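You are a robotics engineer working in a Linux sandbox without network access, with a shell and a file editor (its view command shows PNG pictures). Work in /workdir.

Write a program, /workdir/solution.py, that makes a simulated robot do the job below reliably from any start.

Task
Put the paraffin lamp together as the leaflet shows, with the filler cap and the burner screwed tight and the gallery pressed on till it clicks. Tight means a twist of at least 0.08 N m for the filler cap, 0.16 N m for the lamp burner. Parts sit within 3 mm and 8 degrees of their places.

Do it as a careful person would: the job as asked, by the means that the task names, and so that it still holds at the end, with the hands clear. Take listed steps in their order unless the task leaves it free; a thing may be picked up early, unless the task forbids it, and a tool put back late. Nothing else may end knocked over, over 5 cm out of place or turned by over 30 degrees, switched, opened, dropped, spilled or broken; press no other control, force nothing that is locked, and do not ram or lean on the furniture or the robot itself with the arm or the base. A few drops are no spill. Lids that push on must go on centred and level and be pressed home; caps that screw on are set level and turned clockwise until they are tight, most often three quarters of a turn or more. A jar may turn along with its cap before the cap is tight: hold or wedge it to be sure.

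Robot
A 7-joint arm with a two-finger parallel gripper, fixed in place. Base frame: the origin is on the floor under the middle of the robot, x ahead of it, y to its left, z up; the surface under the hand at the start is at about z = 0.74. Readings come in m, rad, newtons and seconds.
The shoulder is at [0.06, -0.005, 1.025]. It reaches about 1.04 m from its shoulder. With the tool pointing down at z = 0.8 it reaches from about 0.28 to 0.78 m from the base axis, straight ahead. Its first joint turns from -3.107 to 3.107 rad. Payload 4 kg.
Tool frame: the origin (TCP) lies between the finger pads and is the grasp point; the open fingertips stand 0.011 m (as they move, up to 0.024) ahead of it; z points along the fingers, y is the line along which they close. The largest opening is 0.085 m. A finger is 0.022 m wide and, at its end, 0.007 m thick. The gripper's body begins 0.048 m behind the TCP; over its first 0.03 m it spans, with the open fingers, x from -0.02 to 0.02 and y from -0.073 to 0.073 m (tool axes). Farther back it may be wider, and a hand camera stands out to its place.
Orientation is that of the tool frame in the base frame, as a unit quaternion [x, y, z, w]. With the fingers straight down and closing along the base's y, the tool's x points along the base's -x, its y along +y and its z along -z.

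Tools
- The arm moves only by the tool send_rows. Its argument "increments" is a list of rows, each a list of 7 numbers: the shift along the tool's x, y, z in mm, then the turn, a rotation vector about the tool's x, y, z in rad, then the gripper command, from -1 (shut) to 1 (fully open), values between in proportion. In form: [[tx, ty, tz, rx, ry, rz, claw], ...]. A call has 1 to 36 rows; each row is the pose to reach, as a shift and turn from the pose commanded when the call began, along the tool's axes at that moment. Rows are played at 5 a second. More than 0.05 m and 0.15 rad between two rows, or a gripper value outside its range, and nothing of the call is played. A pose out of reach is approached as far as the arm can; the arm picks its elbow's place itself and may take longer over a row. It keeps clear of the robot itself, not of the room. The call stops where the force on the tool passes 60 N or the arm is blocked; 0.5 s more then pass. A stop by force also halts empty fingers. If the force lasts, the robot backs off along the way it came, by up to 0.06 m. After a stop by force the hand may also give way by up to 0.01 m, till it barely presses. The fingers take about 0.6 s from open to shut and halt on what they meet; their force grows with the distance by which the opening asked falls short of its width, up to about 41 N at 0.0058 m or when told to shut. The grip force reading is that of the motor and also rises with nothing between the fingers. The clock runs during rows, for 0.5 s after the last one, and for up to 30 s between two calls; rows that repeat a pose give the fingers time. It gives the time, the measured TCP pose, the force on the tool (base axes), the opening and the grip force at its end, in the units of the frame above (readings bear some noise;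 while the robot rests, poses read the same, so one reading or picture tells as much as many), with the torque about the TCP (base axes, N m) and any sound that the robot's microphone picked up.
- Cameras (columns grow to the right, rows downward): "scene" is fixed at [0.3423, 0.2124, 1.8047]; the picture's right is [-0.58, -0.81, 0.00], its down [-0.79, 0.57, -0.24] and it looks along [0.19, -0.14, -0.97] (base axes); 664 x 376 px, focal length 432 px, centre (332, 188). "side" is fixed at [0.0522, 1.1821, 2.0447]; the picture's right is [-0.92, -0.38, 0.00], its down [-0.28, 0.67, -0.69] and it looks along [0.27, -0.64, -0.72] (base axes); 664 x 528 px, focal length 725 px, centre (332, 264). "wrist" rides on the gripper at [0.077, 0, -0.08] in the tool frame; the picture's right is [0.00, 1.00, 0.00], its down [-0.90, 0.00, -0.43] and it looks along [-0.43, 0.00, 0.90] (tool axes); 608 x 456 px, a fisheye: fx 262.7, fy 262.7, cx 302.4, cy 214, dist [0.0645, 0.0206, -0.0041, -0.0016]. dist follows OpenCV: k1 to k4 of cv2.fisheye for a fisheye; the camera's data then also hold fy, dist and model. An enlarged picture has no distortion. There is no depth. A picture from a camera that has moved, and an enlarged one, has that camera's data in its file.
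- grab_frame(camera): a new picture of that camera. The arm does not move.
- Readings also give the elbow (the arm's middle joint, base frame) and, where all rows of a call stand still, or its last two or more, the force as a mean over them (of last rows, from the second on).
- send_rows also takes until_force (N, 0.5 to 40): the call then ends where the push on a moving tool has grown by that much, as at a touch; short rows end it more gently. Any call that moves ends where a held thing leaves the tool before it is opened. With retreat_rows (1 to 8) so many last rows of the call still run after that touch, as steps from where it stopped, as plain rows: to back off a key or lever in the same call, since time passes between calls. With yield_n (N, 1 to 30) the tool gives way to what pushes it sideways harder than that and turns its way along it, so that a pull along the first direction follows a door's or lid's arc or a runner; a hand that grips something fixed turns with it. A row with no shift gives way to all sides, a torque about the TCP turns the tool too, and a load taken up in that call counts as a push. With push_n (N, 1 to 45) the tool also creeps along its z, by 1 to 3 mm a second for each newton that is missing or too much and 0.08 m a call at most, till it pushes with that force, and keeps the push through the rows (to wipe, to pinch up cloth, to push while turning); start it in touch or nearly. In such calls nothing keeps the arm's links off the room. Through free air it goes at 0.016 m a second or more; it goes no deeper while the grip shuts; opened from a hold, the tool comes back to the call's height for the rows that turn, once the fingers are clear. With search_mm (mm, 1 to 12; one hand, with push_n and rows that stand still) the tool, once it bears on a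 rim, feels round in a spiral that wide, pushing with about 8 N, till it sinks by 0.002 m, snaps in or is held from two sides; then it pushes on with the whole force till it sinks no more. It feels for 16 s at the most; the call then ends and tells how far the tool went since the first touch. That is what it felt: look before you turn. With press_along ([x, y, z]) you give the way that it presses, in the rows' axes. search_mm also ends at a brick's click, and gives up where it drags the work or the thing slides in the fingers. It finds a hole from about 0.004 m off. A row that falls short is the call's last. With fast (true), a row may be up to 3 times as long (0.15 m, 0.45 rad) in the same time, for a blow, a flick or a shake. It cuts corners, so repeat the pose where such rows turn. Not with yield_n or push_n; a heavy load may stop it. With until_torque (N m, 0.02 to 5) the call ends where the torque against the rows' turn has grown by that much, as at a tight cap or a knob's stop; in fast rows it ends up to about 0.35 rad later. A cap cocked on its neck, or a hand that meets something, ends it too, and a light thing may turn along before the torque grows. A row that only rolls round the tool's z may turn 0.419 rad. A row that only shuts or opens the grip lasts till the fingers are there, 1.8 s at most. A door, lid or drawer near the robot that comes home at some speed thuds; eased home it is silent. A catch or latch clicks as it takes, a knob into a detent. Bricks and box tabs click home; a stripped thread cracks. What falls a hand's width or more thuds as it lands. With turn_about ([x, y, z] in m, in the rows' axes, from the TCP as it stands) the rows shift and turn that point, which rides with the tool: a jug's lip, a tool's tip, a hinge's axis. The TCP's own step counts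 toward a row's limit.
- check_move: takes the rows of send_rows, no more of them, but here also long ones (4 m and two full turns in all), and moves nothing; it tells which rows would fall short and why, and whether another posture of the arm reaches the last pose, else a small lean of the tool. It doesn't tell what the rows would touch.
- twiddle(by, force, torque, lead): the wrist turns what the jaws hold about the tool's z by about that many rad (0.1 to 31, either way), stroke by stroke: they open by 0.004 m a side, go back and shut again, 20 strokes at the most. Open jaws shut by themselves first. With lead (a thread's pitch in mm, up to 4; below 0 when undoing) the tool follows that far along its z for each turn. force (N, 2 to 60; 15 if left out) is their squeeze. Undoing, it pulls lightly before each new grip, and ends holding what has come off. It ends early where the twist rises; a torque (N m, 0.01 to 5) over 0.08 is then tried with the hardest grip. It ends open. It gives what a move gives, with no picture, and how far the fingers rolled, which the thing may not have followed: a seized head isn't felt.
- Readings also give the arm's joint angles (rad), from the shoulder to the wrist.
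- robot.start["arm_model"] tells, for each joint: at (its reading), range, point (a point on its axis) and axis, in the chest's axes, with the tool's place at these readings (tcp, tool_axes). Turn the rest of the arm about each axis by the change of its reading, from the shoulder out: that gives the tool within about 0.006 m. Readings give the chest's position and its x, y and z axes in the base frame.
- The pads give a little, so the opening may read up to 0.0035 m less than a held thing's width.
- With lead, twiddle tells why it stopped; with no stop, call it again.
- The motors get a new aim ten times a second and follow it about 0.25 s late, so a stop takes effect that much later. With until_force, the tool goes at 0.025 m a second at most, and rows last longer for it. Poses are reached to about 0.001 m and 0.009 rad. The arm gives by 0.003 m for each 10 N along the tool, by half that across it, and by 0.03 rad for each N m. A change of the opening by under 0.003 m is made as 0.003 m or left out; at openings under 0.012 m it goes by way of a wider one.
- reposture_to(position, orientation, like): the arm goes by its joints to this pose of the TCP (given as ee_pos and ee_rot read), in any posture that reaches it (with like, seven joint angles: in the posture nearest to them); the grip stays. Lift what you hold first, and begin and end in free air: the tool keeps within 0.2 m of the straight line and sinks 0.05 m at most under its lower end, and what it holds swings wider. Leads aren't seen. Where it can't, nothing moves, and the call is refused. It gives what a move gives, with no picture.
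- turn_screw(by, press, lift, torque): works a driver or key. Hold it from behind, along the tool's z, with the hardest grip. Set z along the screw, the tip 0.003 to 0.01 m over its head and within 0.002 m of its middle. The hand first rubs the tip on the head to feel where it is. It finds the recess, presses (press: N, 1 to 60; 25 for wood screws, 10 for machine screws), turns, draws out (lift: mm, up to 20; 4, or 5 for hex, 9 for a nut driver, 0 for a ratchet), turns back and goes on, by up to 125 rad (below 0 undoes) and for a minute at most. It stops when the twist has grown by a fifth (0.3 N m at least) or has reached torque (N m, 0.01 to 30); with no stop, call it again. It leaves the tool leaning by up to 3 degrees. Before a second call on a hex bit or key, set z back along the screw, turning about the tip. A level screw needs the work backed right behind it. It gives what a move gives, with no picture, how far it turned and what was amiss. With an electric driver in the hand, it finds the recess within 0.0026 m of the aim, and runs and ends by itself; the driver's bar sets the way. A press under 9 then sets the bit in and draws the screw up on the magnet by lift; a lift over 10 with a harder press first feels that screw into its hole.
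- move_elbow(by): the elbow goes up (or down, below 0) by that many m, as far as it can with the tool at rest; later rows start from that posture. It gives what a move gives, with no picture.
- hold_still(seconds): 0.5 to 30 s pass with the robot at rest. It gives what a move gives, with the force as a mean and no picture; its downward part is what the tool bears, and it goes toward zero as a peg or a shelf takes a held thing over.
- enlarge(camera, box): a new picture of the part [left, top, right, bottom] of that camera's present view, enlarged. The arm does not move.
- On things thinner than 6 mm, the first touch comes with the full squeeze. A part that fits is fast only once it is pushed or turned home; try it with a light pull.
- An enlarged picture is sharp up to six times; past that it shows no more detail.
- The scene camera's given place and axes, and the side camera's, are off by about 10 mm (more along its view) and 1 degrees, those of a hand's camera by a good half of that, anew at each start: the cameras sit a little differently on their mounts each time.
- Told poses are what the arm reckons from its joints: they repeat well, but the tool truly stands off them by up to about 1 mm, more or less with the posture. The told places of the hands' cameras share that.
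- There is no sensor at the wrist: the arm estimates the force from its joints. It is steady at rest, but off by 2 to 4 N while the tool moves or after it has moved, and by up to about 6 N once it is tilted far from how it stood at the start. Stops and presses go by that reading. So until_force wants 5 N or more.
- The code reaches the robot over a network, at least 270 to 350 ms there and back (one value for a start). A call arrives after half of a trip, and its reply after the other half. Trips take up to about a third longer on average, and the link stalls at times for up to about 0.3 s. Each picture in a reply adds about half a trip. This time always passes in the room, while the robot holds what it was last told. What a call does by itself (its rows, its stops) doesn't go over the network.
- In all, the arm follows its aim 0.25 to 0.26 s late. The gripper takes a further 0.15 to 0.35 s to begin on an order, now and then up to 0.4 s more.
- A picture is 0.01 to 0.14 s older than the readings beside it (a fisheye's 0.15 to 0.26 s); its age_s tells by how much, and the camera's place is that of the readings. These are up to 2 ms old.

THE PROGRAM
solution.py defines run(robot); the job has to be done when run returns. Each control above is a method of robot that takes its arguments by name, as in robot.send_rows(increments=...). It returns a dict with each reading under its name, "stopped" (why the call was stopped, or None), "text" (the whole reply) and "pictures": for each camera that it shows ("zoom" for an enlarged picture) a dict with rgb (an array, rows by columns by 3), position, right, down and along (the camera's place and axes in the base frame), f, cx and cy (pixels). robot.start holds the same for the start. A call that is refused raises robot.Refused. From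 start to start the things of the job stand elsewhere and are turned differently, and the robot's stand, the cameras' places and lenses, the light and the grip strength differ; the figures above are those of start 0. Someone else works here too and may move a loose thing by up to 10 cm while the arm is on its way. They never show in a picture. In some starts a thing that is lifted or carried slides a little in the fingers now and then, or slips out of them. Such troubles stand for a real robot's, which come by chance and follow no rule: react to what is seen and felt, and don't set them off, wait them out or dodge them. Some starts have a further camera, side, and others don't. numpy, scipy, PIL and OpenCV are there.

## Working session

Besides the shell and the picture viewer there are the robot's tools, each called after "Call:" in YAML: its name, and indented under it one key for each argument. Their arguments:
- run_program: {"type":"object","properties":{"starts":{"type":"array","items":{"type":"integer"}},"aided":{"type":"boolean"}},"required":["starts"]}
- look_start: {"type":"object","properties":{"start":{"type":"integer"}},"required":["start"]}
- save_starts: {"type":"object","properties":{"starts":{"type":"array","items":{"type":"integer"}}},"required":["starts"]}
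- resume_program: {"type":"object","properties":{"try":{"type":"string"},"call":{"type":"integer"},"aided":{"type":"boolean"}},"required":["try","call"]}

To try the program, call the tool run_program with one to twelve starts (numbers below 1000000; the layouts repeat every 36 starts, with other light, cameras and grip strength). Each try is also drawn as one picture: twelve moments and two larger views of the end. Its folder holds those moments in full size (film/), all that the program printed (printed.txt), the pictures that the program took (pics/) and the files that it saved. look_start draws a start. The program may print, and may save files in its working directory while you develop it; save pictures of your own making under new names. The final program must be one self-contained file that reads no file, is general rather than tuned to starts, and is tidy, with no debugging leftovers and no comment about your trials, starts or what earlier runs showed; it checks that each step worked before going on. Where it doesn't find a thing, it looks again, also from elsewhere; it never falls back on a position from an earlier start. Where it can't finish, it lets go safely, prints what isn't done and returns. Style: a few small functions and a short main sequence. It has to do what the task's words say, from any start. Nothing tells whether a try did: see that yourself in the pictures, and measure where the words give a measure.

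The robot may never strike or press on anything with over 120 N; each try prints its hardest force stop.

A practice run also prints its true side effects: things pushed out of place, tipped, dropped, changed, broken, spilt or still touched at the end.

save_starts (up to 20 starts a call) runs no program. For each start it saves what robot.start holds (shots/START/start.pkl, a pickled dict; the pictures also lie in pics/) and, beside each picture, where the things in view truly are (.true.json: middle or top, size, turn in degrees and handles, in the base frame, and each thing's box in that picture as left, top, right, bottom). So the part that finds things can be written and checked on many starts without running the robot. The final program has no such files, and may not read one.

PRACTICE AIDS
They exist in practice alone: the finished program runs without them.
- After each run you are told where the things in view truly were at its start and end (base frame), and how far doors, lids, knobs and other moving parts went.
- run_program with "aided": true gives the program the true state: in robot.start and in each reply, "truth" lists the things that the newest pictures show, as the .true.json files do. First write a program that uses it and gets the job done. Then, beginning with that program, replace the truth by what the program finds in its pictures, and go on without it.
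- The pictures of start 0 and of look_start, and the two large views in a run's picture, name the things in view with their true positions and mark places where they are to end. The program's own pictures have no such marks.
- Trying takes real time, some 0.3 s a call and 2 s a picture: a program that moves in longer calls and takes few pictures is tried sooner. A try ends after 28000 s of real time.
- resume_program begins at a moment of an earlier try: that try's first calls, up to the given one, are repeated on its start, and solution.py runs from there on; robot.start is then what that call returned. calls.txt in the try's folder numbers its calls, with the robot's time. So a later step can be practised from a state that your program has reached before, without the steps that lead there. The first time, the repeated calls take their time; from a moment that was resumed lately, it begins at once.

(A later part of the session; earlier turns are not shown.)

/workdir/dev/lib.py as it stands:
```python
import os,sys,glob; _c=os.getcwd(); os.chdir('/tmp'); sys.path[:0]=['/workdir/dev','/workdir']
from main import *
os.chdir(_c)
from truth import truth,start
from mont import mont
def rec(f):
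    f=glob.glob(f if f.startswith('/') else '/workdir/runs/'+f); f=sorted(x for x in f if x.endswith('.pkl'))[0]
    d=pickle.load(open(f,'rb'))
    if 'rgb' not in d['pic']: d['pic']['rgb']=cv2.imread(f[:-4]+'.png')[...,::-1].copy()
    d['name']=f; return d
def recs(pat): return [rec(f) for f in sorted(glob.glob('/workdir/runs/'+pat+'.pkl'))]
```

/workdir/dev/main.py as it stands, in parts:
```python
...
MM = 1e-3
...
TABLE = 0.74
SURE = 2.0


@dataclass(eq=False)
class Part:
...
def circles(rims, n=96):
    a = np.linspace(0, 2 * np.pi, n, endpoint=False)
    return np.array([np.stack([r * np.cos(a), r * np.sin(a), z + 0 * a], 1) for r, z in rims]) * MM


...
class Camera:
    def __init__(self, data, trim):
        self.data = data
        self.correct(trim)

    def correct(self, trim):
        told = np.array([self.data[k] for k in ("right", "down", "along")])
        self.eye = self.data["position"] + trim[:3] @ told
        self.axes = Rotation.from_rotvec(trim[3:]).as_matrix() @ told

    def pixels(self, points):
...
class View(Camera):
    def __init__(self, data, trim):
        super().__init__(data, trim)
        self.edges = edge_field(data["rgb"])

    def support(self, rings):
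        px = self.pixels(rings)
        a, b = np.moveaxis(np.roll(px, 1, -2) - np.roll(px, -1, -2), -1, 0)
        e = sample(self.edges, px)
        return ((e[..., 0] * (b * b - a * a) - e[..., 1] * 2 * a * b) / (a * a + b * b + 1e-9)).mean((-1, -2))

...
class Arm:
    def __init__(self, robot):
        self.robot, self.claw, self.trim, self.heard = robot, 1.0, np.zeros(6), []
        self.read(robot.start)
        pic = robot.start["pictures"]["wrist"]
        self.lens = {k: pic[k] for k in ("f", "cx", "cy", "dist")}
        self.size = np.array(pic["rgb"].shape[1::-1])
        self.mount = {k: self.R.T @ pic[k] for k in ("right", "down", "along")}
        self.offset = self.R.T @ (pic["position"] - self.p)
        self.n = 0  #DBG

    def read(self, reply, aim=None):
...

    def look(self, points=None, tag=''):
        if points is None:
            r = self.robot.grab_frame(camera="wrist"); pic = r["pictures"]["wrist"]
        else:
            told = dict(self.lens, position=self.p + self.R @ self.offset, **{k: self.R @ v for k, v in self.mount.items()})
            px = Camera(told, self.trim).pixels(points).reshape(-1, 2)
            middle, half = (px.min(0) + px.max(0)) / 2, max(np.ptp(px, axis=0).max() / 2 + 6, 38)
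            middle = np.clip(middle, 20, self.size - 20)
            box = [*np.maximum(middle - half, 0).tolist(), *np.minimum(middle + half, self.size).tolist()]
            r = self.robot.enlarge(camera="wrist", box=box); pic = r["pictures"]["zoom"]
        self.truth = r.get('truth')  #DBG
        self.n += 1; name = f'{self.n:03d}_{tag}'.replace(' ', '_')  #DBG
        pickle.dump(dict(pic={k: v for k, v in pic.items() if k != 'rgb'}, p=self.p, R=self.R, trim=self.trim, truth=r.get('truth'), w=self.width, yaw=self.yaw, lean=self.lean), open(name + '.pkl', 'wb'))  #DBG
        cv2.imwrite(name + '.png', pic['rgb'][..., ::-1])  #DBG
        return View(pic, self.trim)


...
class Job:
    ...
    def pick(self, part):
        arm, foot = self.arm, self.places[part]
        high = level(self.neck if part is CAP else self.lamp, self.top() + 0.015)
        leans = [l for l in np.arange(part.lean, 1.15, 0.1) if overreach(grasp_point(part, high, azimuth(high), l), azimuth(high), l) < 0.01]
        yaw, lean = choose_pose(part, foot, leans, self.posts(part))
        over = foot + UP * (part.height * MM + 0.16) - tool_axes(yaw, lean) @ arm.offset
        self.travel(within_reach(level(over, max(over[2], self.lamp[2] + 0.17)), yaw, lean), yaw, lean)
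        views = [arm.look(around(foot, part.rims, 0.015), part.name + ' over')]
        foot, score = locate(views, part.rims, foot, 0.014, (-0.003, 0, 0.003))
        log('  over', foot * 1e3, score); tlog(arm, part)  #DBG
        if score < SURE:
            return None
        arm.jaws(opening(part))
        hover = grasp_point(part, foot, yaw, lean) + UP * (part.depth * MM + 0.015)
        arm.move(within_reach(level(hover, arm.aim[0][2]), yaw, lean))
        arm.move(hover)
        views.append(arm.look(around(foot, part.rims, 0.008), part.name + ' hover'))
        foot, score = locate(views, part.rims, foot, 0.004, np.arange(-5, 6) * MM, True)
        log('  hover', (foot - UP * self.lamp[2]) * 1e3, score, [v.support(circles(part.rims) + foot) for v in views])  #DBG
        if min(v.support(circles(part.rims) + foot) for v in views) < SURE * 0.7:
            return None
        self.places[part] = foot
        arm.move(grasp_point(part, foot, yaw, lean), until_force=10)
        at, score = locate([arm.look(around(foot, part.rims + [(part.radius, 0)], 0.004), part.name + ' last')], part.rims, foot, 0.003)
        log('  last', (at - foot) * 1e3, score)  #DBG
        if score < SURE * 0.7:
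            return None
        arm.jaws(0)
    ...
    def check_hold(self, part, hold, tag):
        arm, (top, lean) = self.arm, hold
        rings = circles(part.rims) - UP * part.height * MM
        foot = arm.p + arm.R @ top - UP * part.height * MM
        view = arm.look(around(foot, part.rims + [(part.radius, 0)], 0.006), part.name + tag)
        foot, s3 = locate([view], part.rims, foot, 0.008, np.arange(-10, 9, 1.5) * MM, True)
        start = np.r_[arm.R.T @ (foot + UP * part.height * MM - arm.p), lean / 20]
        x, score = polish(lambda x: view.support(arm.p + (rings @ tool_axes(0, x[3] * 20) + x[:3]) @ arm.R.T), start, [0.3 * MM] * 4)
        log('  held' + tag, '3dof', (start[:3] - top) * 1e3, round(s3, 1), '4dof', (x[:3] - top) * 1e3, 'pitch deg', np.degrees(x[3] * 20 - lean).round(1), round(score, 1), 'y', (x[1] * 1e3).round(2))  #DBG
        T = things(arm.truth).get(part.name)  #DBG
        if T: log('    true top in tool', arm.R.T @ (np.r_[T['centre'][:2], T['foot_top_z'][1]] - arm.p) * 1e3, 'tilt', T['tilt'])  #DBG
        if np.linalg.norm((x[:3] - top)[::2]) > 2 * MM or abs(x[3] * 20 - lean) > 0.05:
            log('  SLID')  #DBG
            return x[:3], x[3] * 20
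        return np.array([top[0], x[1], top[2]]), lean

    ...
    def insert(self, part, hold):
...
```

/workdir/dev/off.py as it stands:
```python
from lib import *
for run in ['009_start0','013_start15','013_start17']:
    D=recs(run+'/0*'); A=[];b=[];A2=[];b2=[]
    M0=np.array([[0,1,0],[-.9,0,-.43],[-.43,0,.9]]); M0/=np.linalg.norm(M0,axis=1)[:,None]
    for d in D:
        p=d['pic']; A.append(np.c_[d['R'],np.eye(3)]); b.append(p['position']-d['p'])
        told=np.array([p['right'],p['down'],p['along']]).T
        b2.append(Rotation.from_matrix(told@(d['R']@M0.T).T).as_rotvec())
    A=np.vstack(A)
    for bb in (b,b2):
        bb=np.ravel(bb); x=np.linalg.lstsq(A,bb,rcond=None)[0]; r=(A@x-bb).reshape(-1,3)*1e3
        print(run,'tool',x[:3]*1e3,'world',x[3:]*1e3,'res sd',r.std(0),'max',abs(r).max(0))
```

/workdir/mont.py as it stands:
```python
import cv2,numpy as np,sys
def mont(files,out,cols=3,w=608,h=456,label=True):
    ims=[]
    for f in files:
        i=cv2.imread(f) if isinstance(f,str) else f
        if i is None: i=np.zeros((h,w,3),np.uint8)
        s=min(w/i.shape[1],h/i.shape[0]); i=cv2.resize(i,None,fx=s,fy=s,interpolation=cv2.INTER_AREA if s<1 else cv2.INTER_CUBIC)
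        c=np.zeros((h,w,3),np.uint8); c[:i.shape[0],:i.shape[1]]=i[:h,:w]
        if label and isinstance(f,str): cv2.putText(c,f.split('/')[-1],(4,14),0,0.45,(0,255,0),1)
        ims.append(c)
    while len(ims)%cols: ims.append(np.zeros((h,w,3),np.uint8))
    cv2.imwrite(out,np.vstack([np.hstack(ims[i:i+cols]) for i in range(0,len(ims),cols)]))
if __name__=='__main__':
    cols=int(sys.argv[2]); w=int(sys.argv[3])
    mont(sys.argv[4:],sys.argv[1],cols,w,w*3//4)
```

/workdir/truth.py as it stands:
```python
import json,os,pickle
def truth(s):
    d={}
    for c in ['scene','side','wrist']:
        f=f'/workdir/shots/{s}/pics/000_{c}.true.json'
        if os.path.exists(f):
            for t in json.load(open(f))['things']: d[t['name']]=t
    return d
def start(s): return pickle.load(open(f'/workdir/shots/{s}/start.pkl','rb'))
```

```bash
cd /workdir/dev; python3 off.py; cd ..; ls runs/013_start17/*spreader*.png; python3 mont.py v/a.png 3 500 $(ls runs/013_start17/*spreader*.png | head -9)
```

```text
009_start0 tool [ 76.88  -0.07 -79.87] world [-1.41  1.26  0.62] res sd [0.23 0.26 0.31] max [0.69 0.7  1.26]
009_start0 tool [-0.27  0.79  0.69] world [-1.81 -0.29  2.62] res sd [0.94 0.92 1.05] max [3.35 3.5  3.61]
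013_start15 tool [ 76.8    0.07 -80.12] world [-1.79 -0.69  0.4 ] res sd [0.3 0.3 0.6] max [1.13 0.9  3.2 ]
013_start15 tool [ 0.04  1.25 -0.84] world [-0.03 -0.59 -2.35] res sd [1.25 1.38 1.1 ] max [3.36 6.14 3.5 ]
013_start17 tool [ 76.62   0.07 -80.29] world [0.27 1.6  0.17] res sd [0.3  0.31 0.32] max [0.81 1.09 0.88]
013_start17 tool [-0.21  2.41 -2.72] world [ 1.21  0.65 -1.65] res sd [1.49 0.9  1.06] max [4.01 1.78 3.68]
runs/013_start17/056_flame_spreader_over.png
runs/013_start17/057_flame_spreader_hover.png
runs/013_start17/058_flame_spreader_last.png
runs/013_start17/059_flame_spreader_grip.png
runs/013_start17/060_flame_spreader_held.png
runs/013_start17/061_flame_spreader_target.png
runs/013_start17/062_flame_spreader_seated.png
runs/013_start17/063_flame_spreader_held.png
runs/013_start17/064_flame_spreader_target.png
runs/013_start17/065_flame_spreader_seated.png
runs/013_start17/066_flame_spreader_held.png
runs/013_start17/067_flame_spreader_target.png
runs/013_start17/068_flame_spreader_seated.png
```

View /workdir/v/a.png

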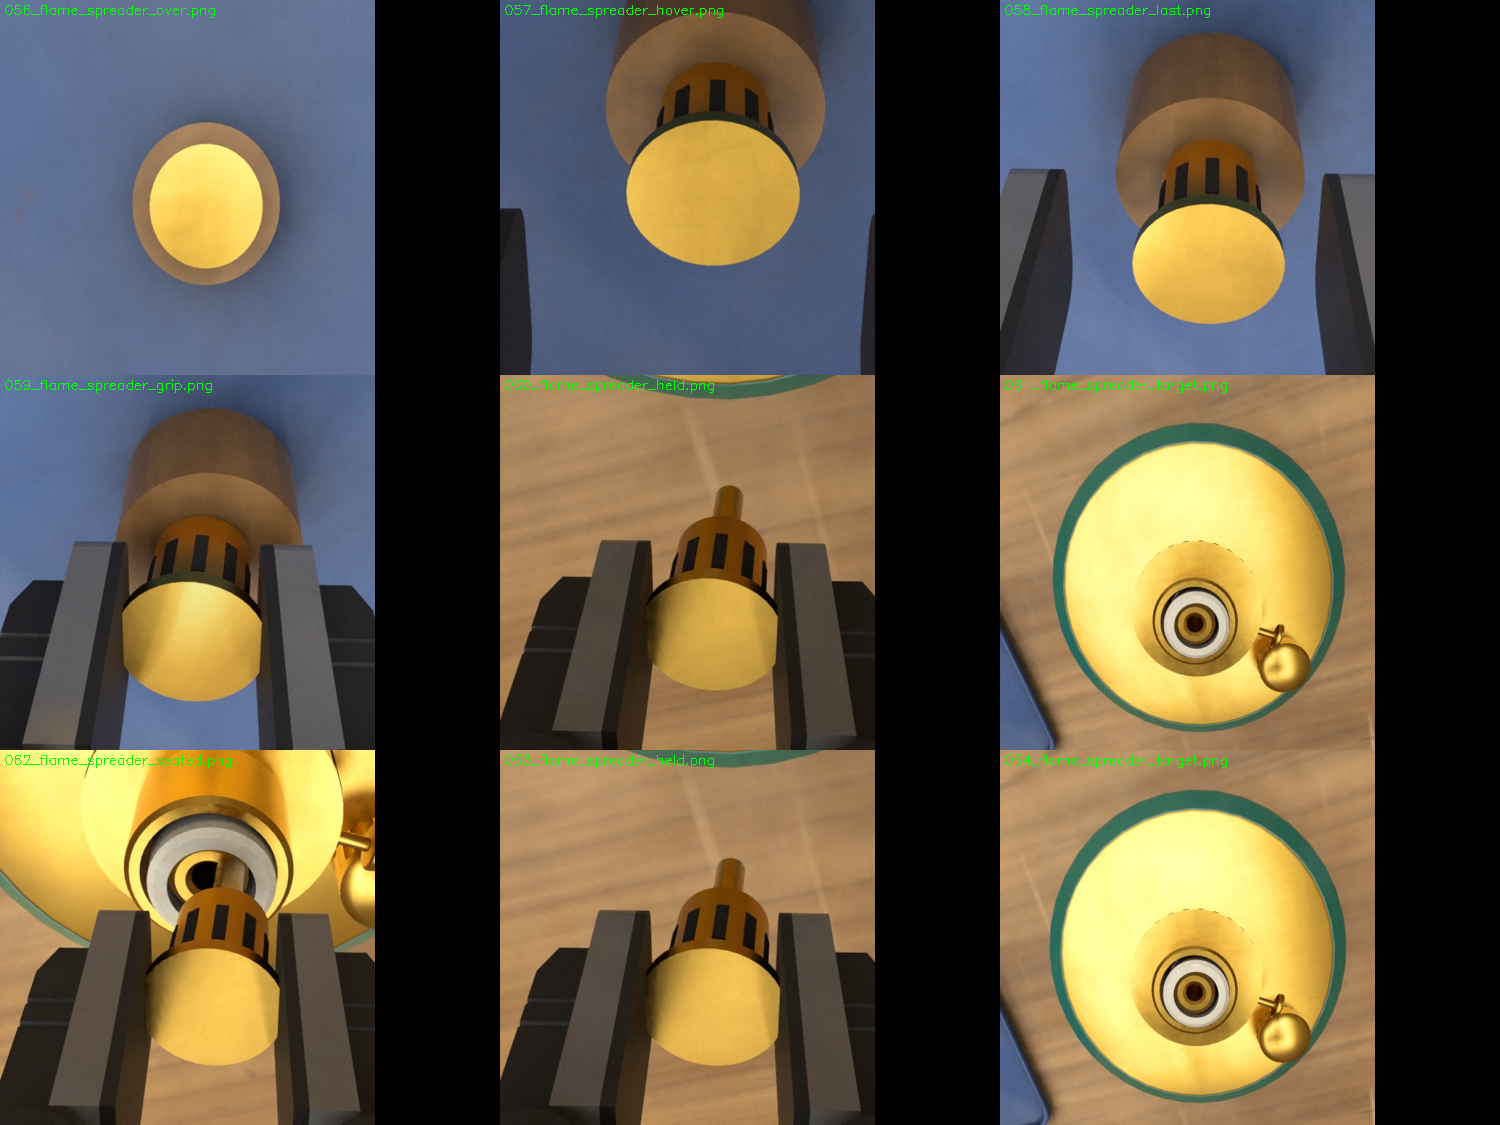

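```bash
cd /workdir; ls runs/009_start0/*.png | xargs -n1 basename | tr '\n' ' '; python3 mont.py v/a.png 4 420 $(ls runs/009_start0/*held*.png runs/013_start15/*{cap,wick,burner}*held*.png 2>/dev/null| head -12); cat mont.py
```

```text
film.png import cv2,numpy as np,sys
def mont(files,out,cols=3,w=608,h=456,label=True):
    ims=[]
    for f in files:
        i=cv2.imread(f) if isinstance(f,str) else f
        if i is None: i=np.zeros((h,w,3),np.uint8)
        s=min(w/i.shape[1],h/i.shape[0]); i=cv2.resize(i,None,fx=s,fy=s,interpolation=cv2.INTER_AREA if s<1 else cv2.INTER_CUBIC)
        c=np.zeros((h,w,3),np.uint8); c[:i.shape[0],:i.shape[1]]=i[:h,:w]
        if label and isinstance(f,str): cv2.putText(c,f.split('/')[-1],(4,14),0,0.45,(0,255,0),1)
        ims.append(c)
    while len(ims)%cols: ims.append(np.zeros((h,w,3),np.uint8))
    cv2.imwrite(out,np.vstack([np.hstack(ims[i:i+cols]) for i in range(0,len(ims),cols)]))
if __name__=='__main__':
    cols=int(sys.argv[2]); w=int(sys.argv[3])
    mont(sys.argv[4:],sys.argv[1],cols,w,w*3//4)
```

View /workdir/v/a.png

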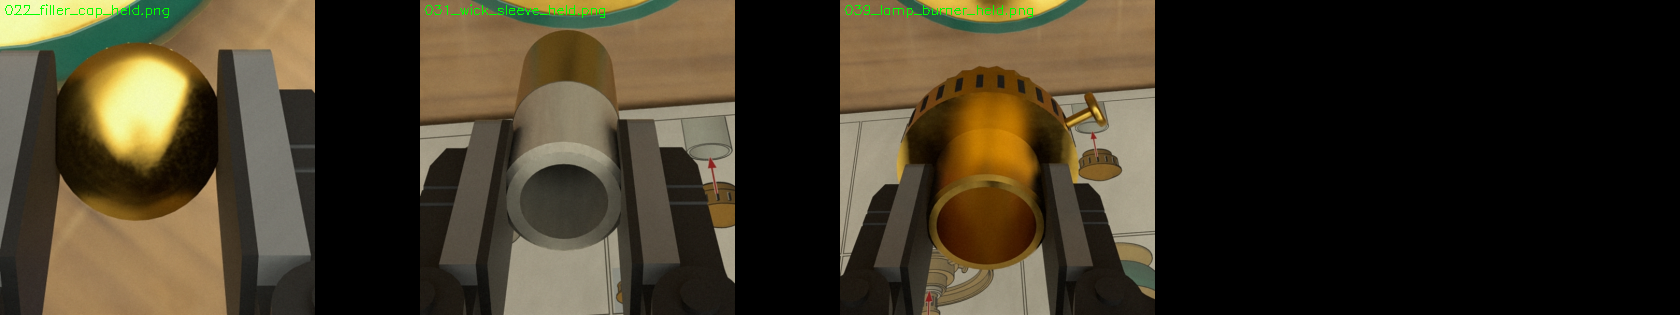

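```bash
cd /workdir; ls runs/009_start0/*.pkl | xargs -n1 basename | tr '\n' ' '; cd dev; cat > /tmp/a.py <<'E'
import sys; sys.path.insert(0,'/workdir/dev')
from lib import *
D=[d for d in recs('009_start0/0*') if 'held' in d['name'] or 'hold' in d['name']]
print([d['name'].split('/')[-1] for d in D])
mont([d['pic']['rgb'][...,::-1].copy() for d in D][:12],'/workdir/v/a.png',4,450,450)
E
python3 /tmp/a.py
```

```text
001_cal.pkl 002_cal.pkl 003_cal.pkl 004_cal.pkl 005_cal.pkl 006_cal.pkl 007_cal.pkl 008_filler_cap_over.pkl 009_filler_cap_hover.pkl 010_filler_cap_last.pkl 011_filler_cap_grip.pkl 012_filler_cap_held.pkl 013_filler_cap_target.pkl 014_filler_cap_entry.pkl 015_filler_cap_seated.pkl 016_filler_cap_twiddled.pkl 017_filler_cap_twiddled.pkl 018_filler_cap_done.pkl 019_wick_sleeve_over.pkl 020_wick_sleeve_hover.pkl 021_wick_sleeve_last.pkl 022_wick_sleeve_grip.pkl 023_wick_sleeve_held.pkl 024_wick_sleeve_target.pkl 025_wick_sleeve_entry.pkl 026_wick_sleeve_seated.pkl 027_wick_sleeve_done.pkl 028_lamp_burner_over.pkl 029_lamp_burner_hover.pkl 030_lamp_burner_last.pkl 031_lamp_burner_grip.pkl 032_lamp_burner_held.pkl 033_lamp_burner_target.pkl 034_lamp_burner_entry.pkl 035_lamp_burner_seated.pkl 036_lamp_burner_twiddled.pkl 037_lamp_burner_twiddled.pkl 038_lamp_burner_done.pkl 039_flame_spreader_over.pkl 040_flame_spreader_hover.pkl 041_flame_spreader_last.pkl 042_flame_spreader_grip.pkl 043_flame_spreader_held.pkl 044_flame_spreader_target.pkl 045_flame_spreader_entry.pkl 046_flame_spreader_seated.pkl 047_flame_spreader_done.pkl 048_shade_ring_over.pkl 049_shade_ring_hover.pkl 050_shade_ring_last.pkl 051_shade_ring_grip.pkl 052_shade_ring_held.pkl 053_shade_ring_target.pkl 054_shade_ring_entry.pkl 055_shade_ring_seated.pkl 056_shade_ring_done.pkl 057_chimney_gallery_over.pkl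 058_chimney_gallery_hover.pkl 059_chimney_gallery_last.pkl 060_chimney_gallery_grip.pkl 061_chimney_gallery_held.pkl 062_chimney_gallery_target.pkl 063_chimney_gallery_entry.pkl 064_chimney_gallery_seated.pkl 065_chimney_gallery_done.pkl 066_glass_chimney_over.pkl 067_glass_chimney_hover.pkl 068_glass_chimney_last.pkl 069_glass_chimney_grip.pkl 070_glass_chimney_held.pkl 071_glass_chimney_target.pkl 072_glass_chimney_entry.pkl 073_glass_chimney_seated.pkl 074_glass_chimney_done.pkl 075_white_lamp_shade_over.pkl 076_white_lamp_shade_hover.pkl 077_white_lamp_shade_last.pkl 078_white_lamp_shade_grip.pkl 079_white_lamp_shade_held.pkl 080_white_lamp_shade_target.pkl 081_white_lamp_shade_entry.pkl 082_white_lamp_shade_seated.pkl 083_white_lamp_shade_done.pkl 084_smoke_cap_over.pkl 085_smoke_cap_hover.pkl 086_smoke_cap_last.pkl 087_smoke_cap_grip.pkl 088_smoke_cap_held.pkl 089_smoke_cap_target.pkl 090_smoke_cap_entry.pkl 091_smoke_cap_seated.pkl 092_smoke_cap_done.pkl ['012_filler_cap_held.pkl', '023_wick_sleeve_held.pkl', '032_lamp_burner_held.pkl', '043_flame_spreader_held.pkl', '052_shade_ring_held.pkl', '061_chimney_gallery_held.pkl', '070_glass_chimney_held.pkl', '079_white_lamp_shade_held.pkl', '088_smoke_cap_held.pkl']
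```

View /workdir/v/a.png

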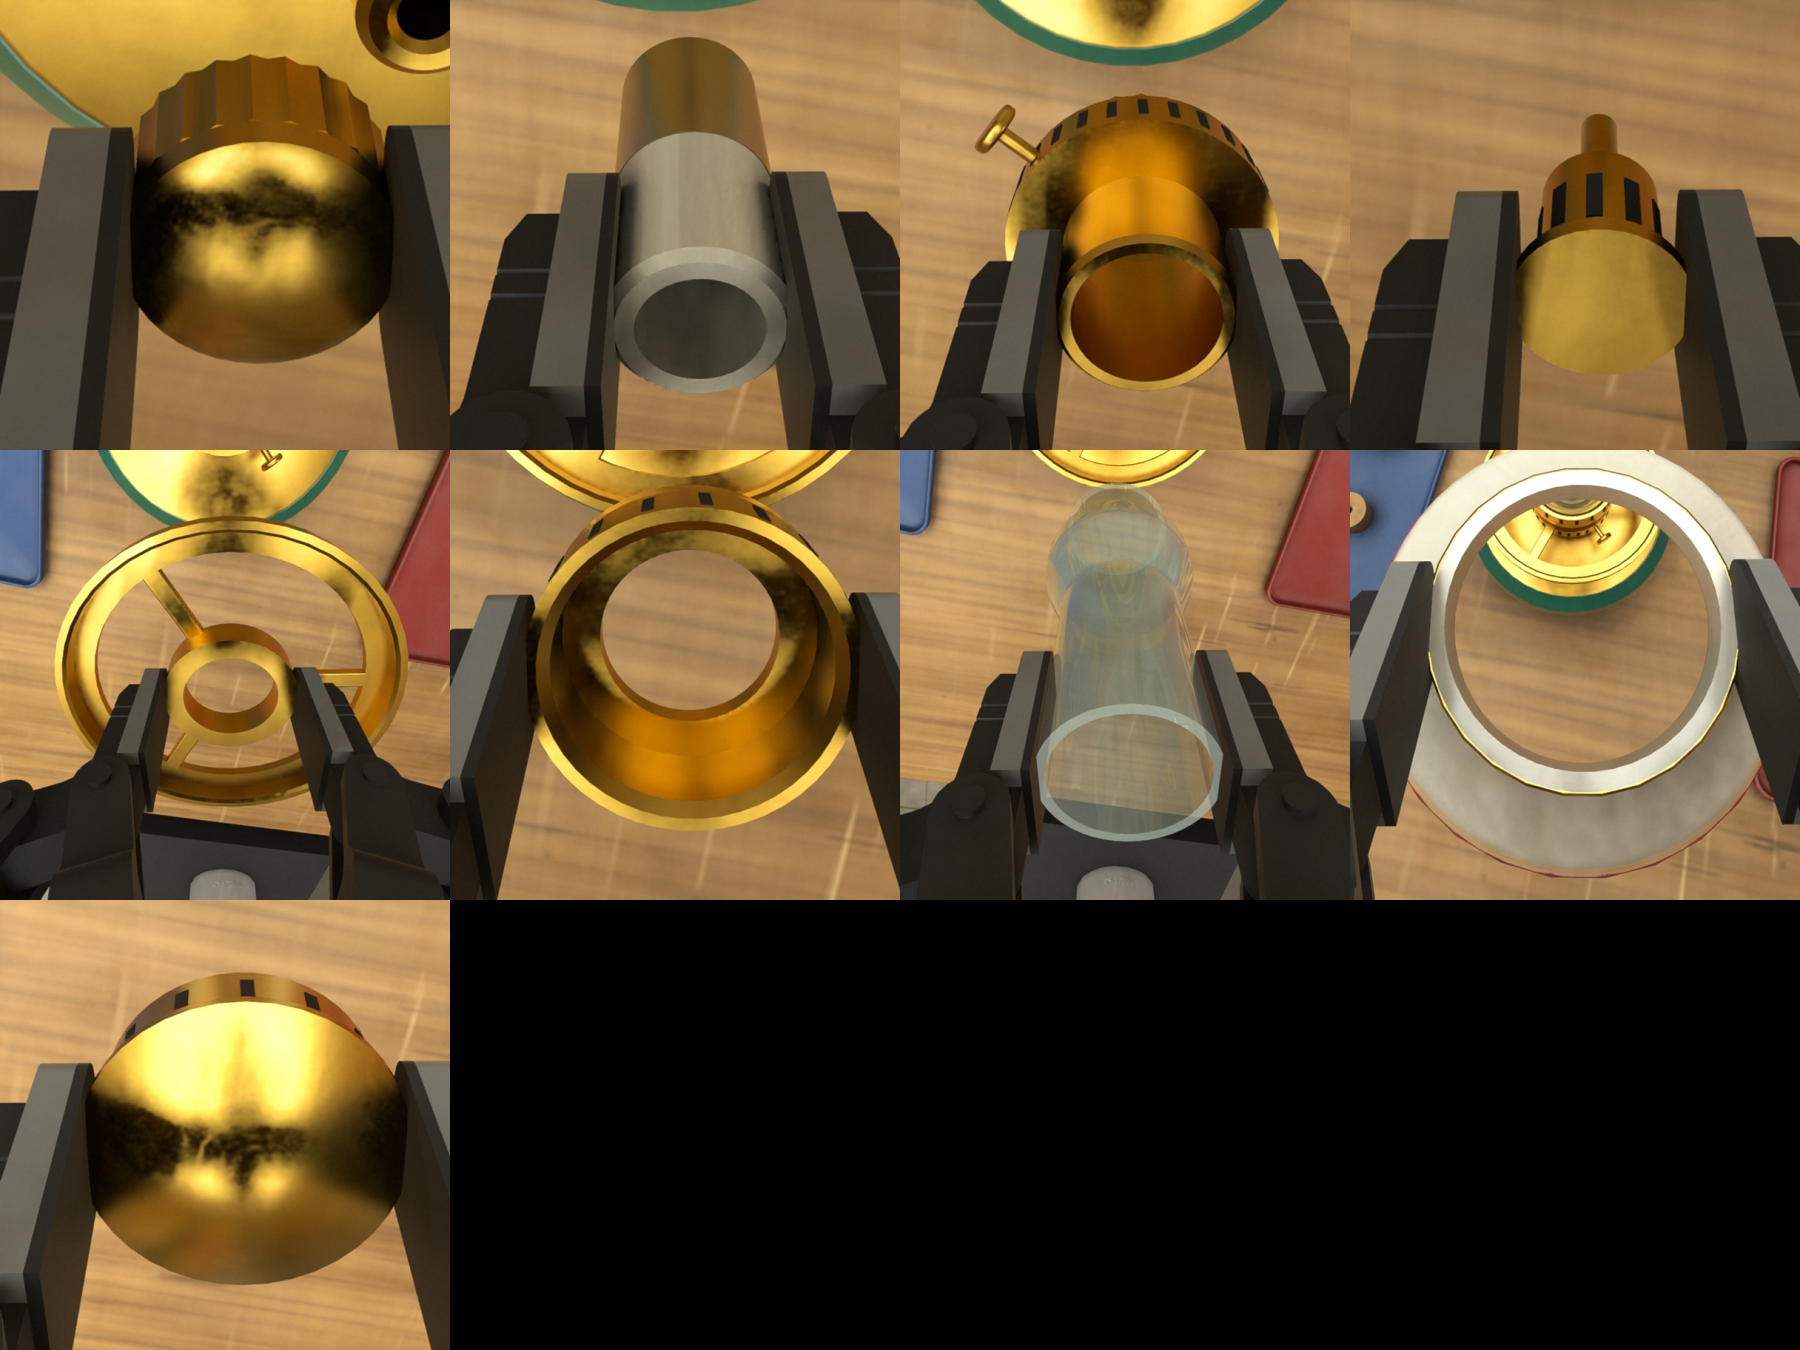

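```bash
cd /workdir/dev; cp main.py main2.py; python3 - <<'E'
s=open('main.py').read()
s=s.replace('''SURE = 2.0
''','''SURE = 2.0
LENS = np.array([0.077, 0, -0.08])
LENS_AXES = np.array([[0, 1, 0], [-0.902, 0, -0.432], [-0.432, 0, 0.902]])
''')
s=s.replace('''    def __init__(self, data, trim):
        self.data = data
        self.correct(trim)

    def correct(self, trim):
        told = np.array([self.data[k] for k in ("right", "down", "along")])
        self.eye = self.data["position"] + trim[:3] @ told
        self.axes = Rotation.from_rotvec(trim[3:]).as_matrix() @ told
''','''    def __init__(self, data, p, R, trim):
        self.data, self.p, self.R = data, p, R
        self.correct(trim)

    def correct(self, trim):
        self.eye = self.p + self.R @ (LENS + trim[:3])
        self.axes = Rotation.from_rotvec(trim[3:]).as_matrix() @ LENS_AXES @ self.R.T
''')
s=s.replace('''    def __init__(self, data, trim):
        super().__init__(data, trim)''','''    def __init__(self, data, p, R, trim):
        super().__init__(data, p, R, trim)''')
s=s.replace('''        pic = robot.start["pictures"]["wrist"]
        self.lens = {k: pic[k] for k in ("f", "cx", "cy", "dist")}
        self.size = np.array(pic["rgb"].shape[1::-1])
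        self.mount = {k: self.R.T @ pic[k] for k in ("right", "down", "along")}
        self.offset = self.R.T @ (pic["position"] - self.p)
''','''        self.lens = robot.start["pictures"]["wrist"]
        self.size = np.array(self.lens["rgb"].shape[1::-1])
''')
s=s.replace('''    def look(self, points=None, tag=''):
''','''    def look(self, points=None, tag=''):
        self.read(self.robot.hold_still(seconds=0.5), self.aim)
''')
s=s.replace('''            told = dict(self.lens, position=self.p + self.R @ self.offset, **{k: self.R @ v for k, v in self.mount.items()})
            px = Camera(told, self.trim)''','''            px = Camera(self.lens, self.p, self.R, self.trim)''')
s=s.replace("return View(pic, self.trim)","return View(pic, self.p, self.R, self.trim)")
s=s.replace("@ arm.offset","@ LENS")
s=s.replace("if min(v.support(circles(part.rims) + foot) for v in views) < SURE * 0.7:","if min(v.support(circles(part.rims) + foot) for v in views) < SURE * 0.4:")
s=s.replace("> 2 * MM or abs(x[3] * 20 - lean) > 0.05:","> 4.5 * MM or abs(x[3] * 20 - lean) > 0.08:")
open('main.py','w').write(s)
E
cp main.py ../solution.py; python3 -c "import ast;ast.parse(open('main.py').read())"
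```

```text
(no output)
```

Call:
run_program:
  starts: [17,3]
  aided: true

```text
start 17: the program ran to its end; ended at 803 s after 411 calls; force stops 0; side effects: none; picture: runs/015_start17/film.png
truly, at the start (base frame, m): green lamp fount middle [0.61, -0.16, 0.804], turned -90.0 degrees; wick sleeve middle [0.57, 0.03, 0.771], turned -90.0 degrees; flame spreader middle [0.65, 0.025, 0.765], turned -90.0 degrees; shade ring middle [0.592, -0.357, 0.749], turned -90.0 degrees; glass chimney middle [0.457, -0.537, 0.805], turned 94.0 degrees; white lamp shade middle [0.708, -0.451, 0.787], turned -90.0 degrees; smoke cap middle [0.73, 0.03, 0.759], turned -90.0 degrees; filler cap middle [0.534, 0.24, 0.747], turned 49.0 degrees; lamp burner middle [0.65, 0.145, 0.769], turned -90.0 degrees; chimney gallery middle [0.73, 0.145, 0.754], turned 0.0 degrees; red lamp tray middle [0.65, -0.405, 0.745], turned -90.0 degrees
truly, at the end (base frame, m): green lamp fount middle [0.61, -0.161, 0.804], turned -93.0 degrees; wick sleeve middle [0.609, -0.161, 0.843], turned -113.0 degrees; flame spreader middle [0.61, -0.161, 0.869], turned -109.0 degrees; shade ring middle [0.609, -0.161, 0.85], turned -95.0 degrees; glass chimney middle [0.457, -0.537, 0.805], turned 94.0 degrees; white lamp shade middle [0.708, -0.451, 0.787], turned -90.0 degrees; smoke cap middle [0.73, 0.03, 0.759], turned -90.0 degrees; filler cap middle [0.574, -0.193, 0.825], turned 23.0 degrees; lamp burner middle [0.607, -0.165, 0.842], turned 58.0 degrees; chimney gallery middle [0.61, -0.161, 0.867], turned -29.0 degrees; red lamp tray middle [0.65, -0.405, 0.745], turned -90.0 degrees
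not done: glass chimney

start 3: the program ran to its end; ended at 875 s after 448 calls; force stops 0; side effects: none; picture: runs/015_start3/film.png
truly, at the start (base frame, m): green lamp fount middle [0.63, 0.129, 0.804], turned -89.0 degrees; wick sleeve middle [0.73, -0.08, 0.771], turned 90.0 degrees; flame spreader middle [0.65, -0.075, 0.765], turned 90.0 degrees; shade ring middle [0.708, 0.307, 0.749], turned 90.0 degrees; glass chimney middle [0.704, 0.437, 0.809], turned -45.0 degrees; white lamp shade middle [0.592, 0.401, 0.787], turned 90.0 degrees; smoke cap middle [0.57, -0.08, 0.759], turned 90.0 degrees; filler cap middle [0.767, -0.297, 0.747], turned -20.0 degrees; lamp burner middle [0.65, -0.196, 0.769], turned 90.0 degrees; chimney gallery middle [0.57, -0.195, 0.754], turned 180.0 degrees; lamp leaflet middle [0.392, 0.099, 0.873], turned 95.0 degrees
truly, at the end (base frame, m): green lamp fount middle [0.63, 0.129, 0.804], turned -90.0 degrees; wick sleeve middle [0.63, 0.128, 0.843], turned 110.0 degrees; flame spreader middle [0.63, 0.129, 0.869], turned 110.0 degrees; shade ring middle [0.63, 0.128, 0.851], turned 77.0 degrees; glass chimney middle [0.631, 0.129, 0.927], turned -67.0 degrees; white lamp shade middle [0.629, 0.129, 0.891], turned 66.0 degrees; smoke cap middle [0.631, 0.13, 0.998], turned 112.0 degrees; filler cap middle [0.596, 0.095, 0.825], turned 15.0 degrees; lamp burner middle [0.627, 0.133, 0.842], turned -54.0 degrees; chimney gallery middle [0.63, 0.129, 0.867], turned -147.0 degrees; lamp leaflet middle [0.392, 0.099, 0.873], turned 95.0 degrees; blue lamp tray middle [0.65, -0.135, 0.752], turned 90.0 degrees; red lamp tray middle [0.65, 0.355, 0.745], turned 90.0 degrees
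```

```bash
cd /workdir; grep -v '^   move\|TWIDDLE\|jaws\|spot' runs/015_start3/log.txt | cut -c1-200
```

```text
cal [629.27 129.99 733.6 ] 5.337599095269472
cal [628.89 128.81 733.71] 6.0437201262438185
cal [629.47 130.09 733.91] 5.676162271633994
cal [630.14 128.55 734.06] 5.046357961185049
cal [629.44 129.65 733.7 ] 5.9613003997450535
cal [629.73 129.67 734.13] 5.7619998699574495
cal [633.39 130.45 735.91] 6.463100688056817
trim [ -0.63  -0.14  -6.49  -2.05  -4.22  -1.04 629.47 128.98 740.27] res [0.19 0.32 0.31]
  neck [-33.61 -34.28   0.  ] 6.190760572220933
== filler cap 102.1
  pose [ 1.7  -0.4   0.3  71.01  0.  ]
  over [ 766.71 -296.62  740.27] 3.1590513570885874
    TRUTH ([0.767, -0.297, 0.747], 0.74, 'yaw', -20.0, 'tilt', 0)
  hover [ 764.8  -296.63   -4.95] 1.9491887729857376 [np.float64(1.9335243815663876), np.float64(1.9648531644050875)]
  last [-0.68  0.62  0.  ] 1.1832376918771228
  pose [ 1.7  -0.4   0.3  71.36  0.  ]
  over [ 766.47 -296.8   740.27] 3.3370533444426584
    TRUTH ([0.767, -0.297, 0.747], 0.74, 'yaw', -20.0, 'tilt', 0)
  hover [ 766.43 -296.93   -0.98] 3.074841193923876 [np.float64(3.4740423346370783), np.float64(2.675640053210673)]
  last [-0.24 -0.04  0.  ] 2.742521853796349
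  grip [-0.31  0.04  0.  ] 2.4453032546814186 top in tool [-0.9   0.11 16.8 ]
    TRUTH ([0.767, -0.298, 0.748], 0.74, 'yaw', -20.0, 'tilt', 0)
  pose [ 1.19  0.17  0.3  14.91  0.  ]
  held held 3dof [-1.58 -0.03  1.73] 2.9 4dof [-1.44 -0.01  1.19] pitch deg -2.1 3.1 y 0.1
    true top in tool [-0.02  0.11 15.93] tilt 0
  target [ 0.24 -0.39  0.  ] 5.880688117590094
    TRUTH ([0.63, 0.129, 0.804], 0.74, 'yaw', -89.0, 'tilt', 0)
  neck [-33.57 -34.24   0.  ] 6.909664209045165
  SEAT filler cap [-0.74  0.16 -2.27] True False
  held seated 3dof [-1.41  0.01  1.09] 2.5 4dof [-1.62  0.04  1.25] pitch deg -0.4 2.5 y 0.13
    true top in tool [ 0.05 -0.28 16.04] tilt 0
  done [-0.81  0.2  -2.14] 4.8183542855291455
    TRUTH ([0.596, 0.095, 0.828], 0.821, 'yaw', 14.0, 'tilt', 0) ([0.63, 0.129, 0.804], 0.74, 'yaw', -89.0, 'tilt', 0)
  done [-0.43 -0.37 -0.87] 4.6906402286109
    TRUTH ([0.596, 0.095, 0.825], 0.817, 'yaw', 15.0, 'tilt', 0) ([0.63, 0.129, 0.804], 0.74, 'yaw', -90.0, 'tilt', 0)
== wick sleeve 355.9
  pose [ 2.   -0.12  0.   55.59  0.  ]
  over [729.63 -80.12 746.27] 4.454694010275799
    TRUTH ([0.73, -0.08, 0.771], 0.744, 'yaw', 90.0, 'tilt', 0)
  hover [729.65 -80.13   3.51] 4.415122462370005 [np.float64(5.081129587254719), np.float64(3.7491153374852906)]
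  last [-0.2   0.11  0.  ] 3.8504601229600275
  grip [-0.22  0.1   0.  ] 3.5669313015885664 top in tool [-0.28  0.06  6.43]
    TRUTH ([0.73, -0.081, 0.772], 0.744, 'yaw', 90.0, 'tilt', 0)
  held held 3dof [ 0.17  0.   -0.22] 3.1 4dof [ 0.17  0.01 -0.2 ] pitch deg 0.1 3.2 y 0.08
    true top in tool [0.59 0.13 5.8 ] tilt 0
  target [0.22 0.33 0.  ] 5.3624916227629145
    TRUTH ([0.63, 0.129, 0.804], 0.74, 'yaw', -90.0, 'tilt', 0)
  SEAT wick sleeve [ 0.34 -0.36 -0.69] True False
  held seated 3dof [ 0.58 -0.02 -0.58] 2.8 4dof [ 0.68 -0.02 -0.69] pitch deg 0.7 3.0 y 0.06
    true top in tool [ 0.54 -0.18  6.  ] tilt 1
  done [ 0.41 -0.08  0.22] 3.8493641318571896
    TRUTH ([0.63, 0.128, 0.843], 0.816, 'yaw', 110.0, 'tilt', 0) ([0.63, 0.129, 0.804], 0.74, 'yaw', -90.0, 'tilt', 0)
== lamp burner 404.1
  pose [ 2.   -0.31  0.   43.84  0.  ]
  over [ 649.85 -189.78  743.27] 5.907466231102377
    TRUTH ([0.65, -0.196, 0.769], 0.744, 'yaw', 90.0, 'tilt', 0)
  hover [ 650.21 -189.9     4.28] 4.752023625389136 [np.float64(5.5349476348194475), np.float64(3.969099615958825)]
  last [0.15 0.02 0.  ] 3.6725419259810925
  grip [0.03 0.18 0.  ] 3.1912907234391423 top in tool [ 0.19 -0.15  7.96]
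    TRUTH ([0.65, -0.195, 0.769], 0.744, 'yaw', 90.0, 'tilt', 0)
  held held 3dof [-0.43  0.22 -0.09] 2.1 4dof [-0.31  0.21 -0.21] pitch deg -1.2 2.2 y 0.05
    true top in tool [1.9  5.55 7.91] tilt 0
  target [-0.06 -0.14  0.  ] 4.958013464025539
    TRUTH ([0.63, 0.129, 0.804], 0.74, 'yaw', -90.0, 'tilt', 0)
  SEAT lamp burner [ 0.27 -0.19 -0.42] True True
  held seated 3dof [-1.83  0.23  4.71] 2.4 4dof [-1.79  0.07  4.76] pitch deg 0.3 2.4 y 0.12
    true top in tool [1.01 4.94 8.61] tilt 0
  SLID
  done [ 0.21  0.16 -0.22] 3.797550351887942
    TRUTH ([0.632, 0.124, 0.847], 0.822, 'yaw', 120.0, 'tilt', 0) ([0.63, 0.128, 0.804], 0.74, 'yaw', -90.0, 'tilt', 0)
  done [-0.42  0.23 -0.74] 3.538246997425414
    TRUTH ([0.627, 0.133, 0.842], 0.817, 'yaw', -54.0, 'tilt', 0) ([0.63, 0.128, 0.804], 0.74, 'yaw', -90.0, 'tilt', 0)
== flame spreader 563.8
  pose [ 2.   -0.12  0.   45.68  0.  ]
  over [649.9  -75.04 746.27] 6.3177207664639115
    TRUTH ([0.65, -0.075, 0.765], 0.747, 'yaw', 90.0, 'tilt', 0)
  hover [649.85 -75.04   7.06] 5.932526630546034 [np.float64(6.150684777759004), np.float64(5.714368483333064)]
  last [ 0.11 -0.08  0.  ] 5.928039200717914
  grip [ 0.08 -0.37  0.  ] 4.280247668911759 top in tool [ 0.24  0.08 14.88]
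    TRUTH ([0.65, -0.076, 0.766], 0.747, 'yaw', 90.0, 'tilt', 1)
  held held 3dof [-1.22  0.07  1.68] 3.2 4dof [-1.24  0.02  1.73] pitch deg 0.2 3.3 y 0.1
    true top in tool [ 0.74  0.62 15.  ] tilt 1
  target [-0.25 -0.08  0.  ] 4.492668688503557
    TRUTH ([0.63, 0.128, 0.804], 0.74, 'yaw', -90.0, 'tilt', 0)
  SEAT flame spreader [ 0.07 -0.06  0.46] True False
  held seated 3dof [-0.93  0.03  1.26] 2.6 4dof [-0.98  0.    1.3 ] pitch deg 0.3 2.7 y 0.1
    true top in tool [ 0.51 -0.1  15.1 ] tilt 1
  done [-0.43 -0.34 -0.84] 5.280221984497011
    TRUTH ([0.63, 0.128, 0.869], 0.851, 'yaw', 110.0, 'tilt', 0) ([0.63, 0.128, 0.804], 0.74, 'yaw', -90.0, 'tilt', 0)
== shade ring 607.0
  pose [ 1.9   0.44  0.1  28.31  0.  ]
  over [707.63 307.08 746.27] 7.137422147416026
    TRUTH ([0.708, 0.307, 0.749], 0.744, 'yaw', 90.0, 'tilt', 0)
  hover [707.95 306.99   4.15] 6.22670023367733 [np.float64(6.910642638439153), np.float64(5.542757828915507)]
  last [0.39 0.15 0.  ] 5.660263079979425
  grip [0.42 0.31 0.  ] 5.261133218101535 top in tool [ 0.39  0.04 16.11]
    TRUTH ([0.708, 0.307, 0.749], 0.744, 'yaw', 90.0, 'tilt', 0)
  held held 3dof [-0.07 -0.    0.18] 4.5 4dof [-0.04 -0.01  0.11] pitch deg -0.4 4.4 y 0.03
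    true top in tool [ 0.39 -0.06 16.33] tilt 0
  target [ 0.08 -0.2   0.  ] 2.394265830140269
    TRUTH ([0.63, 0.128, 0.804], 0.74, 'yaw', -90.0, 'tilt', 0)
  SEAT shade ring [ 0.31  0.39 -0.25] True False
  held seated 3dof [-0.08  0.02  0.32] 3.5 4dof [-0.11 -0.01  0.14] pitch deg -0.3 3.4 y 0.01
    true top in tool [ 0.13  0.9  16.4 ] tilt 0
  done [ 0.22  0.07 -0.13] 3.8375164089232405
    TRUTH ([0.63, 0.128, 0.851], 0.845, 'yaw', 77.0, 'tilt', 0) ([0.63, 0.128, 0.804], 0.74, 'yaw', -90.0, 'tilt', 0)
== chimney gallery 656.9
  pose [ 2.   -0.36  0.   41.24  0.  ]
  over [ 569.82 -194.66  746.27] 6.693758759087227
    TRUTH ([0.57, -0.195, 0.754], 0.744, 'yaw', -180.0, 'tilt', 0)
  hover [ 569.78 -194.92    4.22] 6.175600043478289 [np.float64(6.249416501648), np.float64(6.101783585308577)]
  last [ 0.34 -0.67  0.  ] 5.492687279378598
  grip [ 0.61 -0.24  0.  ] 4.745196246395241 top in tool [0.24 0.08 7.61]
    TRUTH ([0.57, -0.195, 0.754], 0.744, 'yaw', 180.0, 'tilt', 0)
  held held 3dof [-0.12 -0.01  0.21] 3.7 4dof [-0.13 -0.    0.2 ] pitch deg -0.0 3.7 y 0.08
    true top in tool [-0.32  0.05  8.4 ] tilt 0
  target [-0.21  0.01  0.  ] 3.077374831802303
    TRUTH ([0.63, 0.128, 0.804], 0.74, 'yaw', -90.0, 'tilt', 0)
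  SEAT chimney gallery [ 0.17  0.37 -0.38] True False
  held seated 3dof [-0.06  0.04  0.03] 3.7 4dof [-0.1   0.05  0.08] pitch deg 0.1 3.8 y 0.13
    true top in tool [0.51 0.03 8.  ] tilt 0
  done [ 0.2   0.38 -0.41] 5.0170819617235844
    TRUTH ([0.63, 0.129, 0.868], 0.858, 'yaw', -147.0, 'tilt', 0) ([0.63, 0.129, 0.804], 0.74, 'yaw', -90.0, 'tilt', 0)
  PRESS 12 [ 0.72  0.18 -1.87] [-2.4, 0.6, 11.5] 0.0449
  HEARD heard: snap
  PRESS 18 [ 1.42  0.98 -2.27] [-1.6, 1.1, 17.7] 0.0411
  done [0.5  0.26 0.36] 3.755944644030175
    TRUTH ([0.63, 0.129, 0.867], 0.857, 'yaw', -147.0, 'tilt', 0) ([0.63, 0.129, 0.804], 0.74, 'yaw', -90.0, 'tilt', 0)
== glass chimney 720.0
  pose [ 1.6   0.6   0.4  52.74  0.  ]
  over [703.9  436.9  743.27] 5.4026322314652395
    TRUTH ([0.704, 0.437, 0.809], 0.744, 'yaw', -45.0, 'tilt', 0)
  hover [703.81 436.79   3.99] 4.492519727593813 [np.float64(4.994234697584752), np.float64(3.990804757602874)]
  last [ 0.23 -0.1   0.  ] 4.411156434374399
  grip [ 0.21 -0.05  0.  ] 4.223311365008353 top in tool [ 7.38  0.15 -1.17]
    TRUTH ([0.704, 0.437, 0.809], 0.744, 'yaw', -45.0, 'tilt', 0)
  held held 3dof [-0.31  0.01  0.4 ] 3.4 4dof [-0.32 -0.02  0.43] pitch deg 0.2 3.5 y 0.14
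    true top in tool [ 7.89  0.24 -0.88] tilt 0
  target [-0.06 -0.02  0.  ] 4.150709030027731
    TRUTH ([0.63, 0.129, 0.804], 0.74, 'yaw', -90.0, 'tilt', 0)
  SEAT glass chimney [0.89 0.37 0.  ] True True
  held seated 3dof [-0.2   0.02  0.3 ] 3.7 4dof [-0.2 -0.   0.3] pitch deg 0.1 3.8 y 0.13
    true top in tool [ 8.12  0.16 -1.1 ] tilt 0
  done [ 0.95  0.33 -0.29] 3.748652294892924
    TRUTH ([0.631, 0.129, 0.927], 0.862, 'yaw', -67.0, 'tilt', 0) ([0.63, 0.129, 0.804], 0.74, 'yaw', -90.0, 'tilt', 0)
== white lamp shade 767.3
  pose [  1.2    0.65   0.8  130.82   0.  ]
  over [591.93 401.12 743.27] 7.192121966133745
    TRUTH ([0.592, 0.401, 0.787], 0.744, 'yaw', 90.0, 'tilt', 0)
  hover [591.96 400.74   3.27] 6.480990360001862 [np.float64(5.677261316145395), np.float64(7.28471940385833)]
  last [0.1  0.04 0.  ] 7.218429390827224
  grip [-0.07  0.31  0.  ] 6.08019394125382 top in tool [-1.22  0.04 14.19]
    TRUTH ([0.592, 0.401, 0.787], 0.744, 'yaw', 90.0, 'tilt', 0)
  held held 3dof [ 0.1   0.02 -0.17] 6.1 4dof [ 0.15  0.06 -0.19] pitch deg 0.2 6.1 y 0.09
    true top in tool [-0.33  0.54 13.45] tilt 0
  target [-0.68  0.83  0.  ] 1.655855023495226
    TRUTH ([0.63, 0.129, 0.804], 0.74, 'yaw', -90.0, 'tilt', 0)
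  SEAT white lamp shade [ 0.08  0.05 -0.83] True False
  held seated 3dof [ 0.11 -0.01 -0.19] 5.1 4dof [ 0.45 -0.01 -0.34] pitch deg 1.6 5.2 y 0.08
    true top in tool [-0.75  0.5  13.87] tilt 0
  done [-0.02  0.17 -1.33] 6.612964615713554
    TRUTH ([0.629, 0.129, 0.891], 0.848, 'yaw', 66.0, 'tilt', 0) ([0.63, 0.129, 0.804], 0.74, 'yaw', -90.0, 'tilt', 0)
== smoke cap 826.6
  pose [ 2.   -0.15  0.   79.14  0.  ]
  over [569.46 -79.88 743.27] 4.520570275932737
    TRUTH ([0.57, -0.08, 0.759], 0.744, 'yaw', 90.0, 'tilt', 0)
  hover [569.55 -80.09   3.35] 4.4771344150523635 [np.float64(4.1618857470003485), np.float64(4.792383083104379)]
  last [ 0.1  -0.03  0.  ] 4.752213485038918
  grip [0.19 0.09 0.  ] 4.069958999355381 top in tool [-0.03  0.11  5.48]
    TRUTH ([0.57, -0.08, 0.759], 0.744, 'yaw', 90.0, 'tilt', 0)
  held held 3dof [ 0.36  0.01 -0.51] 4.3 4dof [ 0.33 -0.   -0.47] pitch deg 0.1 4.2 y 0.1
    true top in tool [ 0.38 -0.33  4.6 ] tilt 0
  target [3.56 1.02 0.  ] 2.748341120373126
    TRUTH ([0.63, 0.129, 0.804], 0.74, 'yaw', -90.0, 'tilt', 0)
  SEAT smoke cap [-0.3  -0.46 -0.75] True False
  held seated 3dof [ 0.38  0.01 -0.54] 4.2 4dof [ 0.19  0.02 -0.22] pitch deg 0.5 4.1 y 0.12
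    true top in tool [ 0.   -0.01  5.  ] tilt 0
  done [-0.92 -0.62 -0.59] 5.002432133570071
    TRUTH ([0.631, 0.13, 0.998], 0.983, 'yaw', 112.0, 'tilt', 0) ([0.63, 0.129, 0.804], 0.74, 'yaw', -90.0, 'tilt', 0)
END 874.9
```

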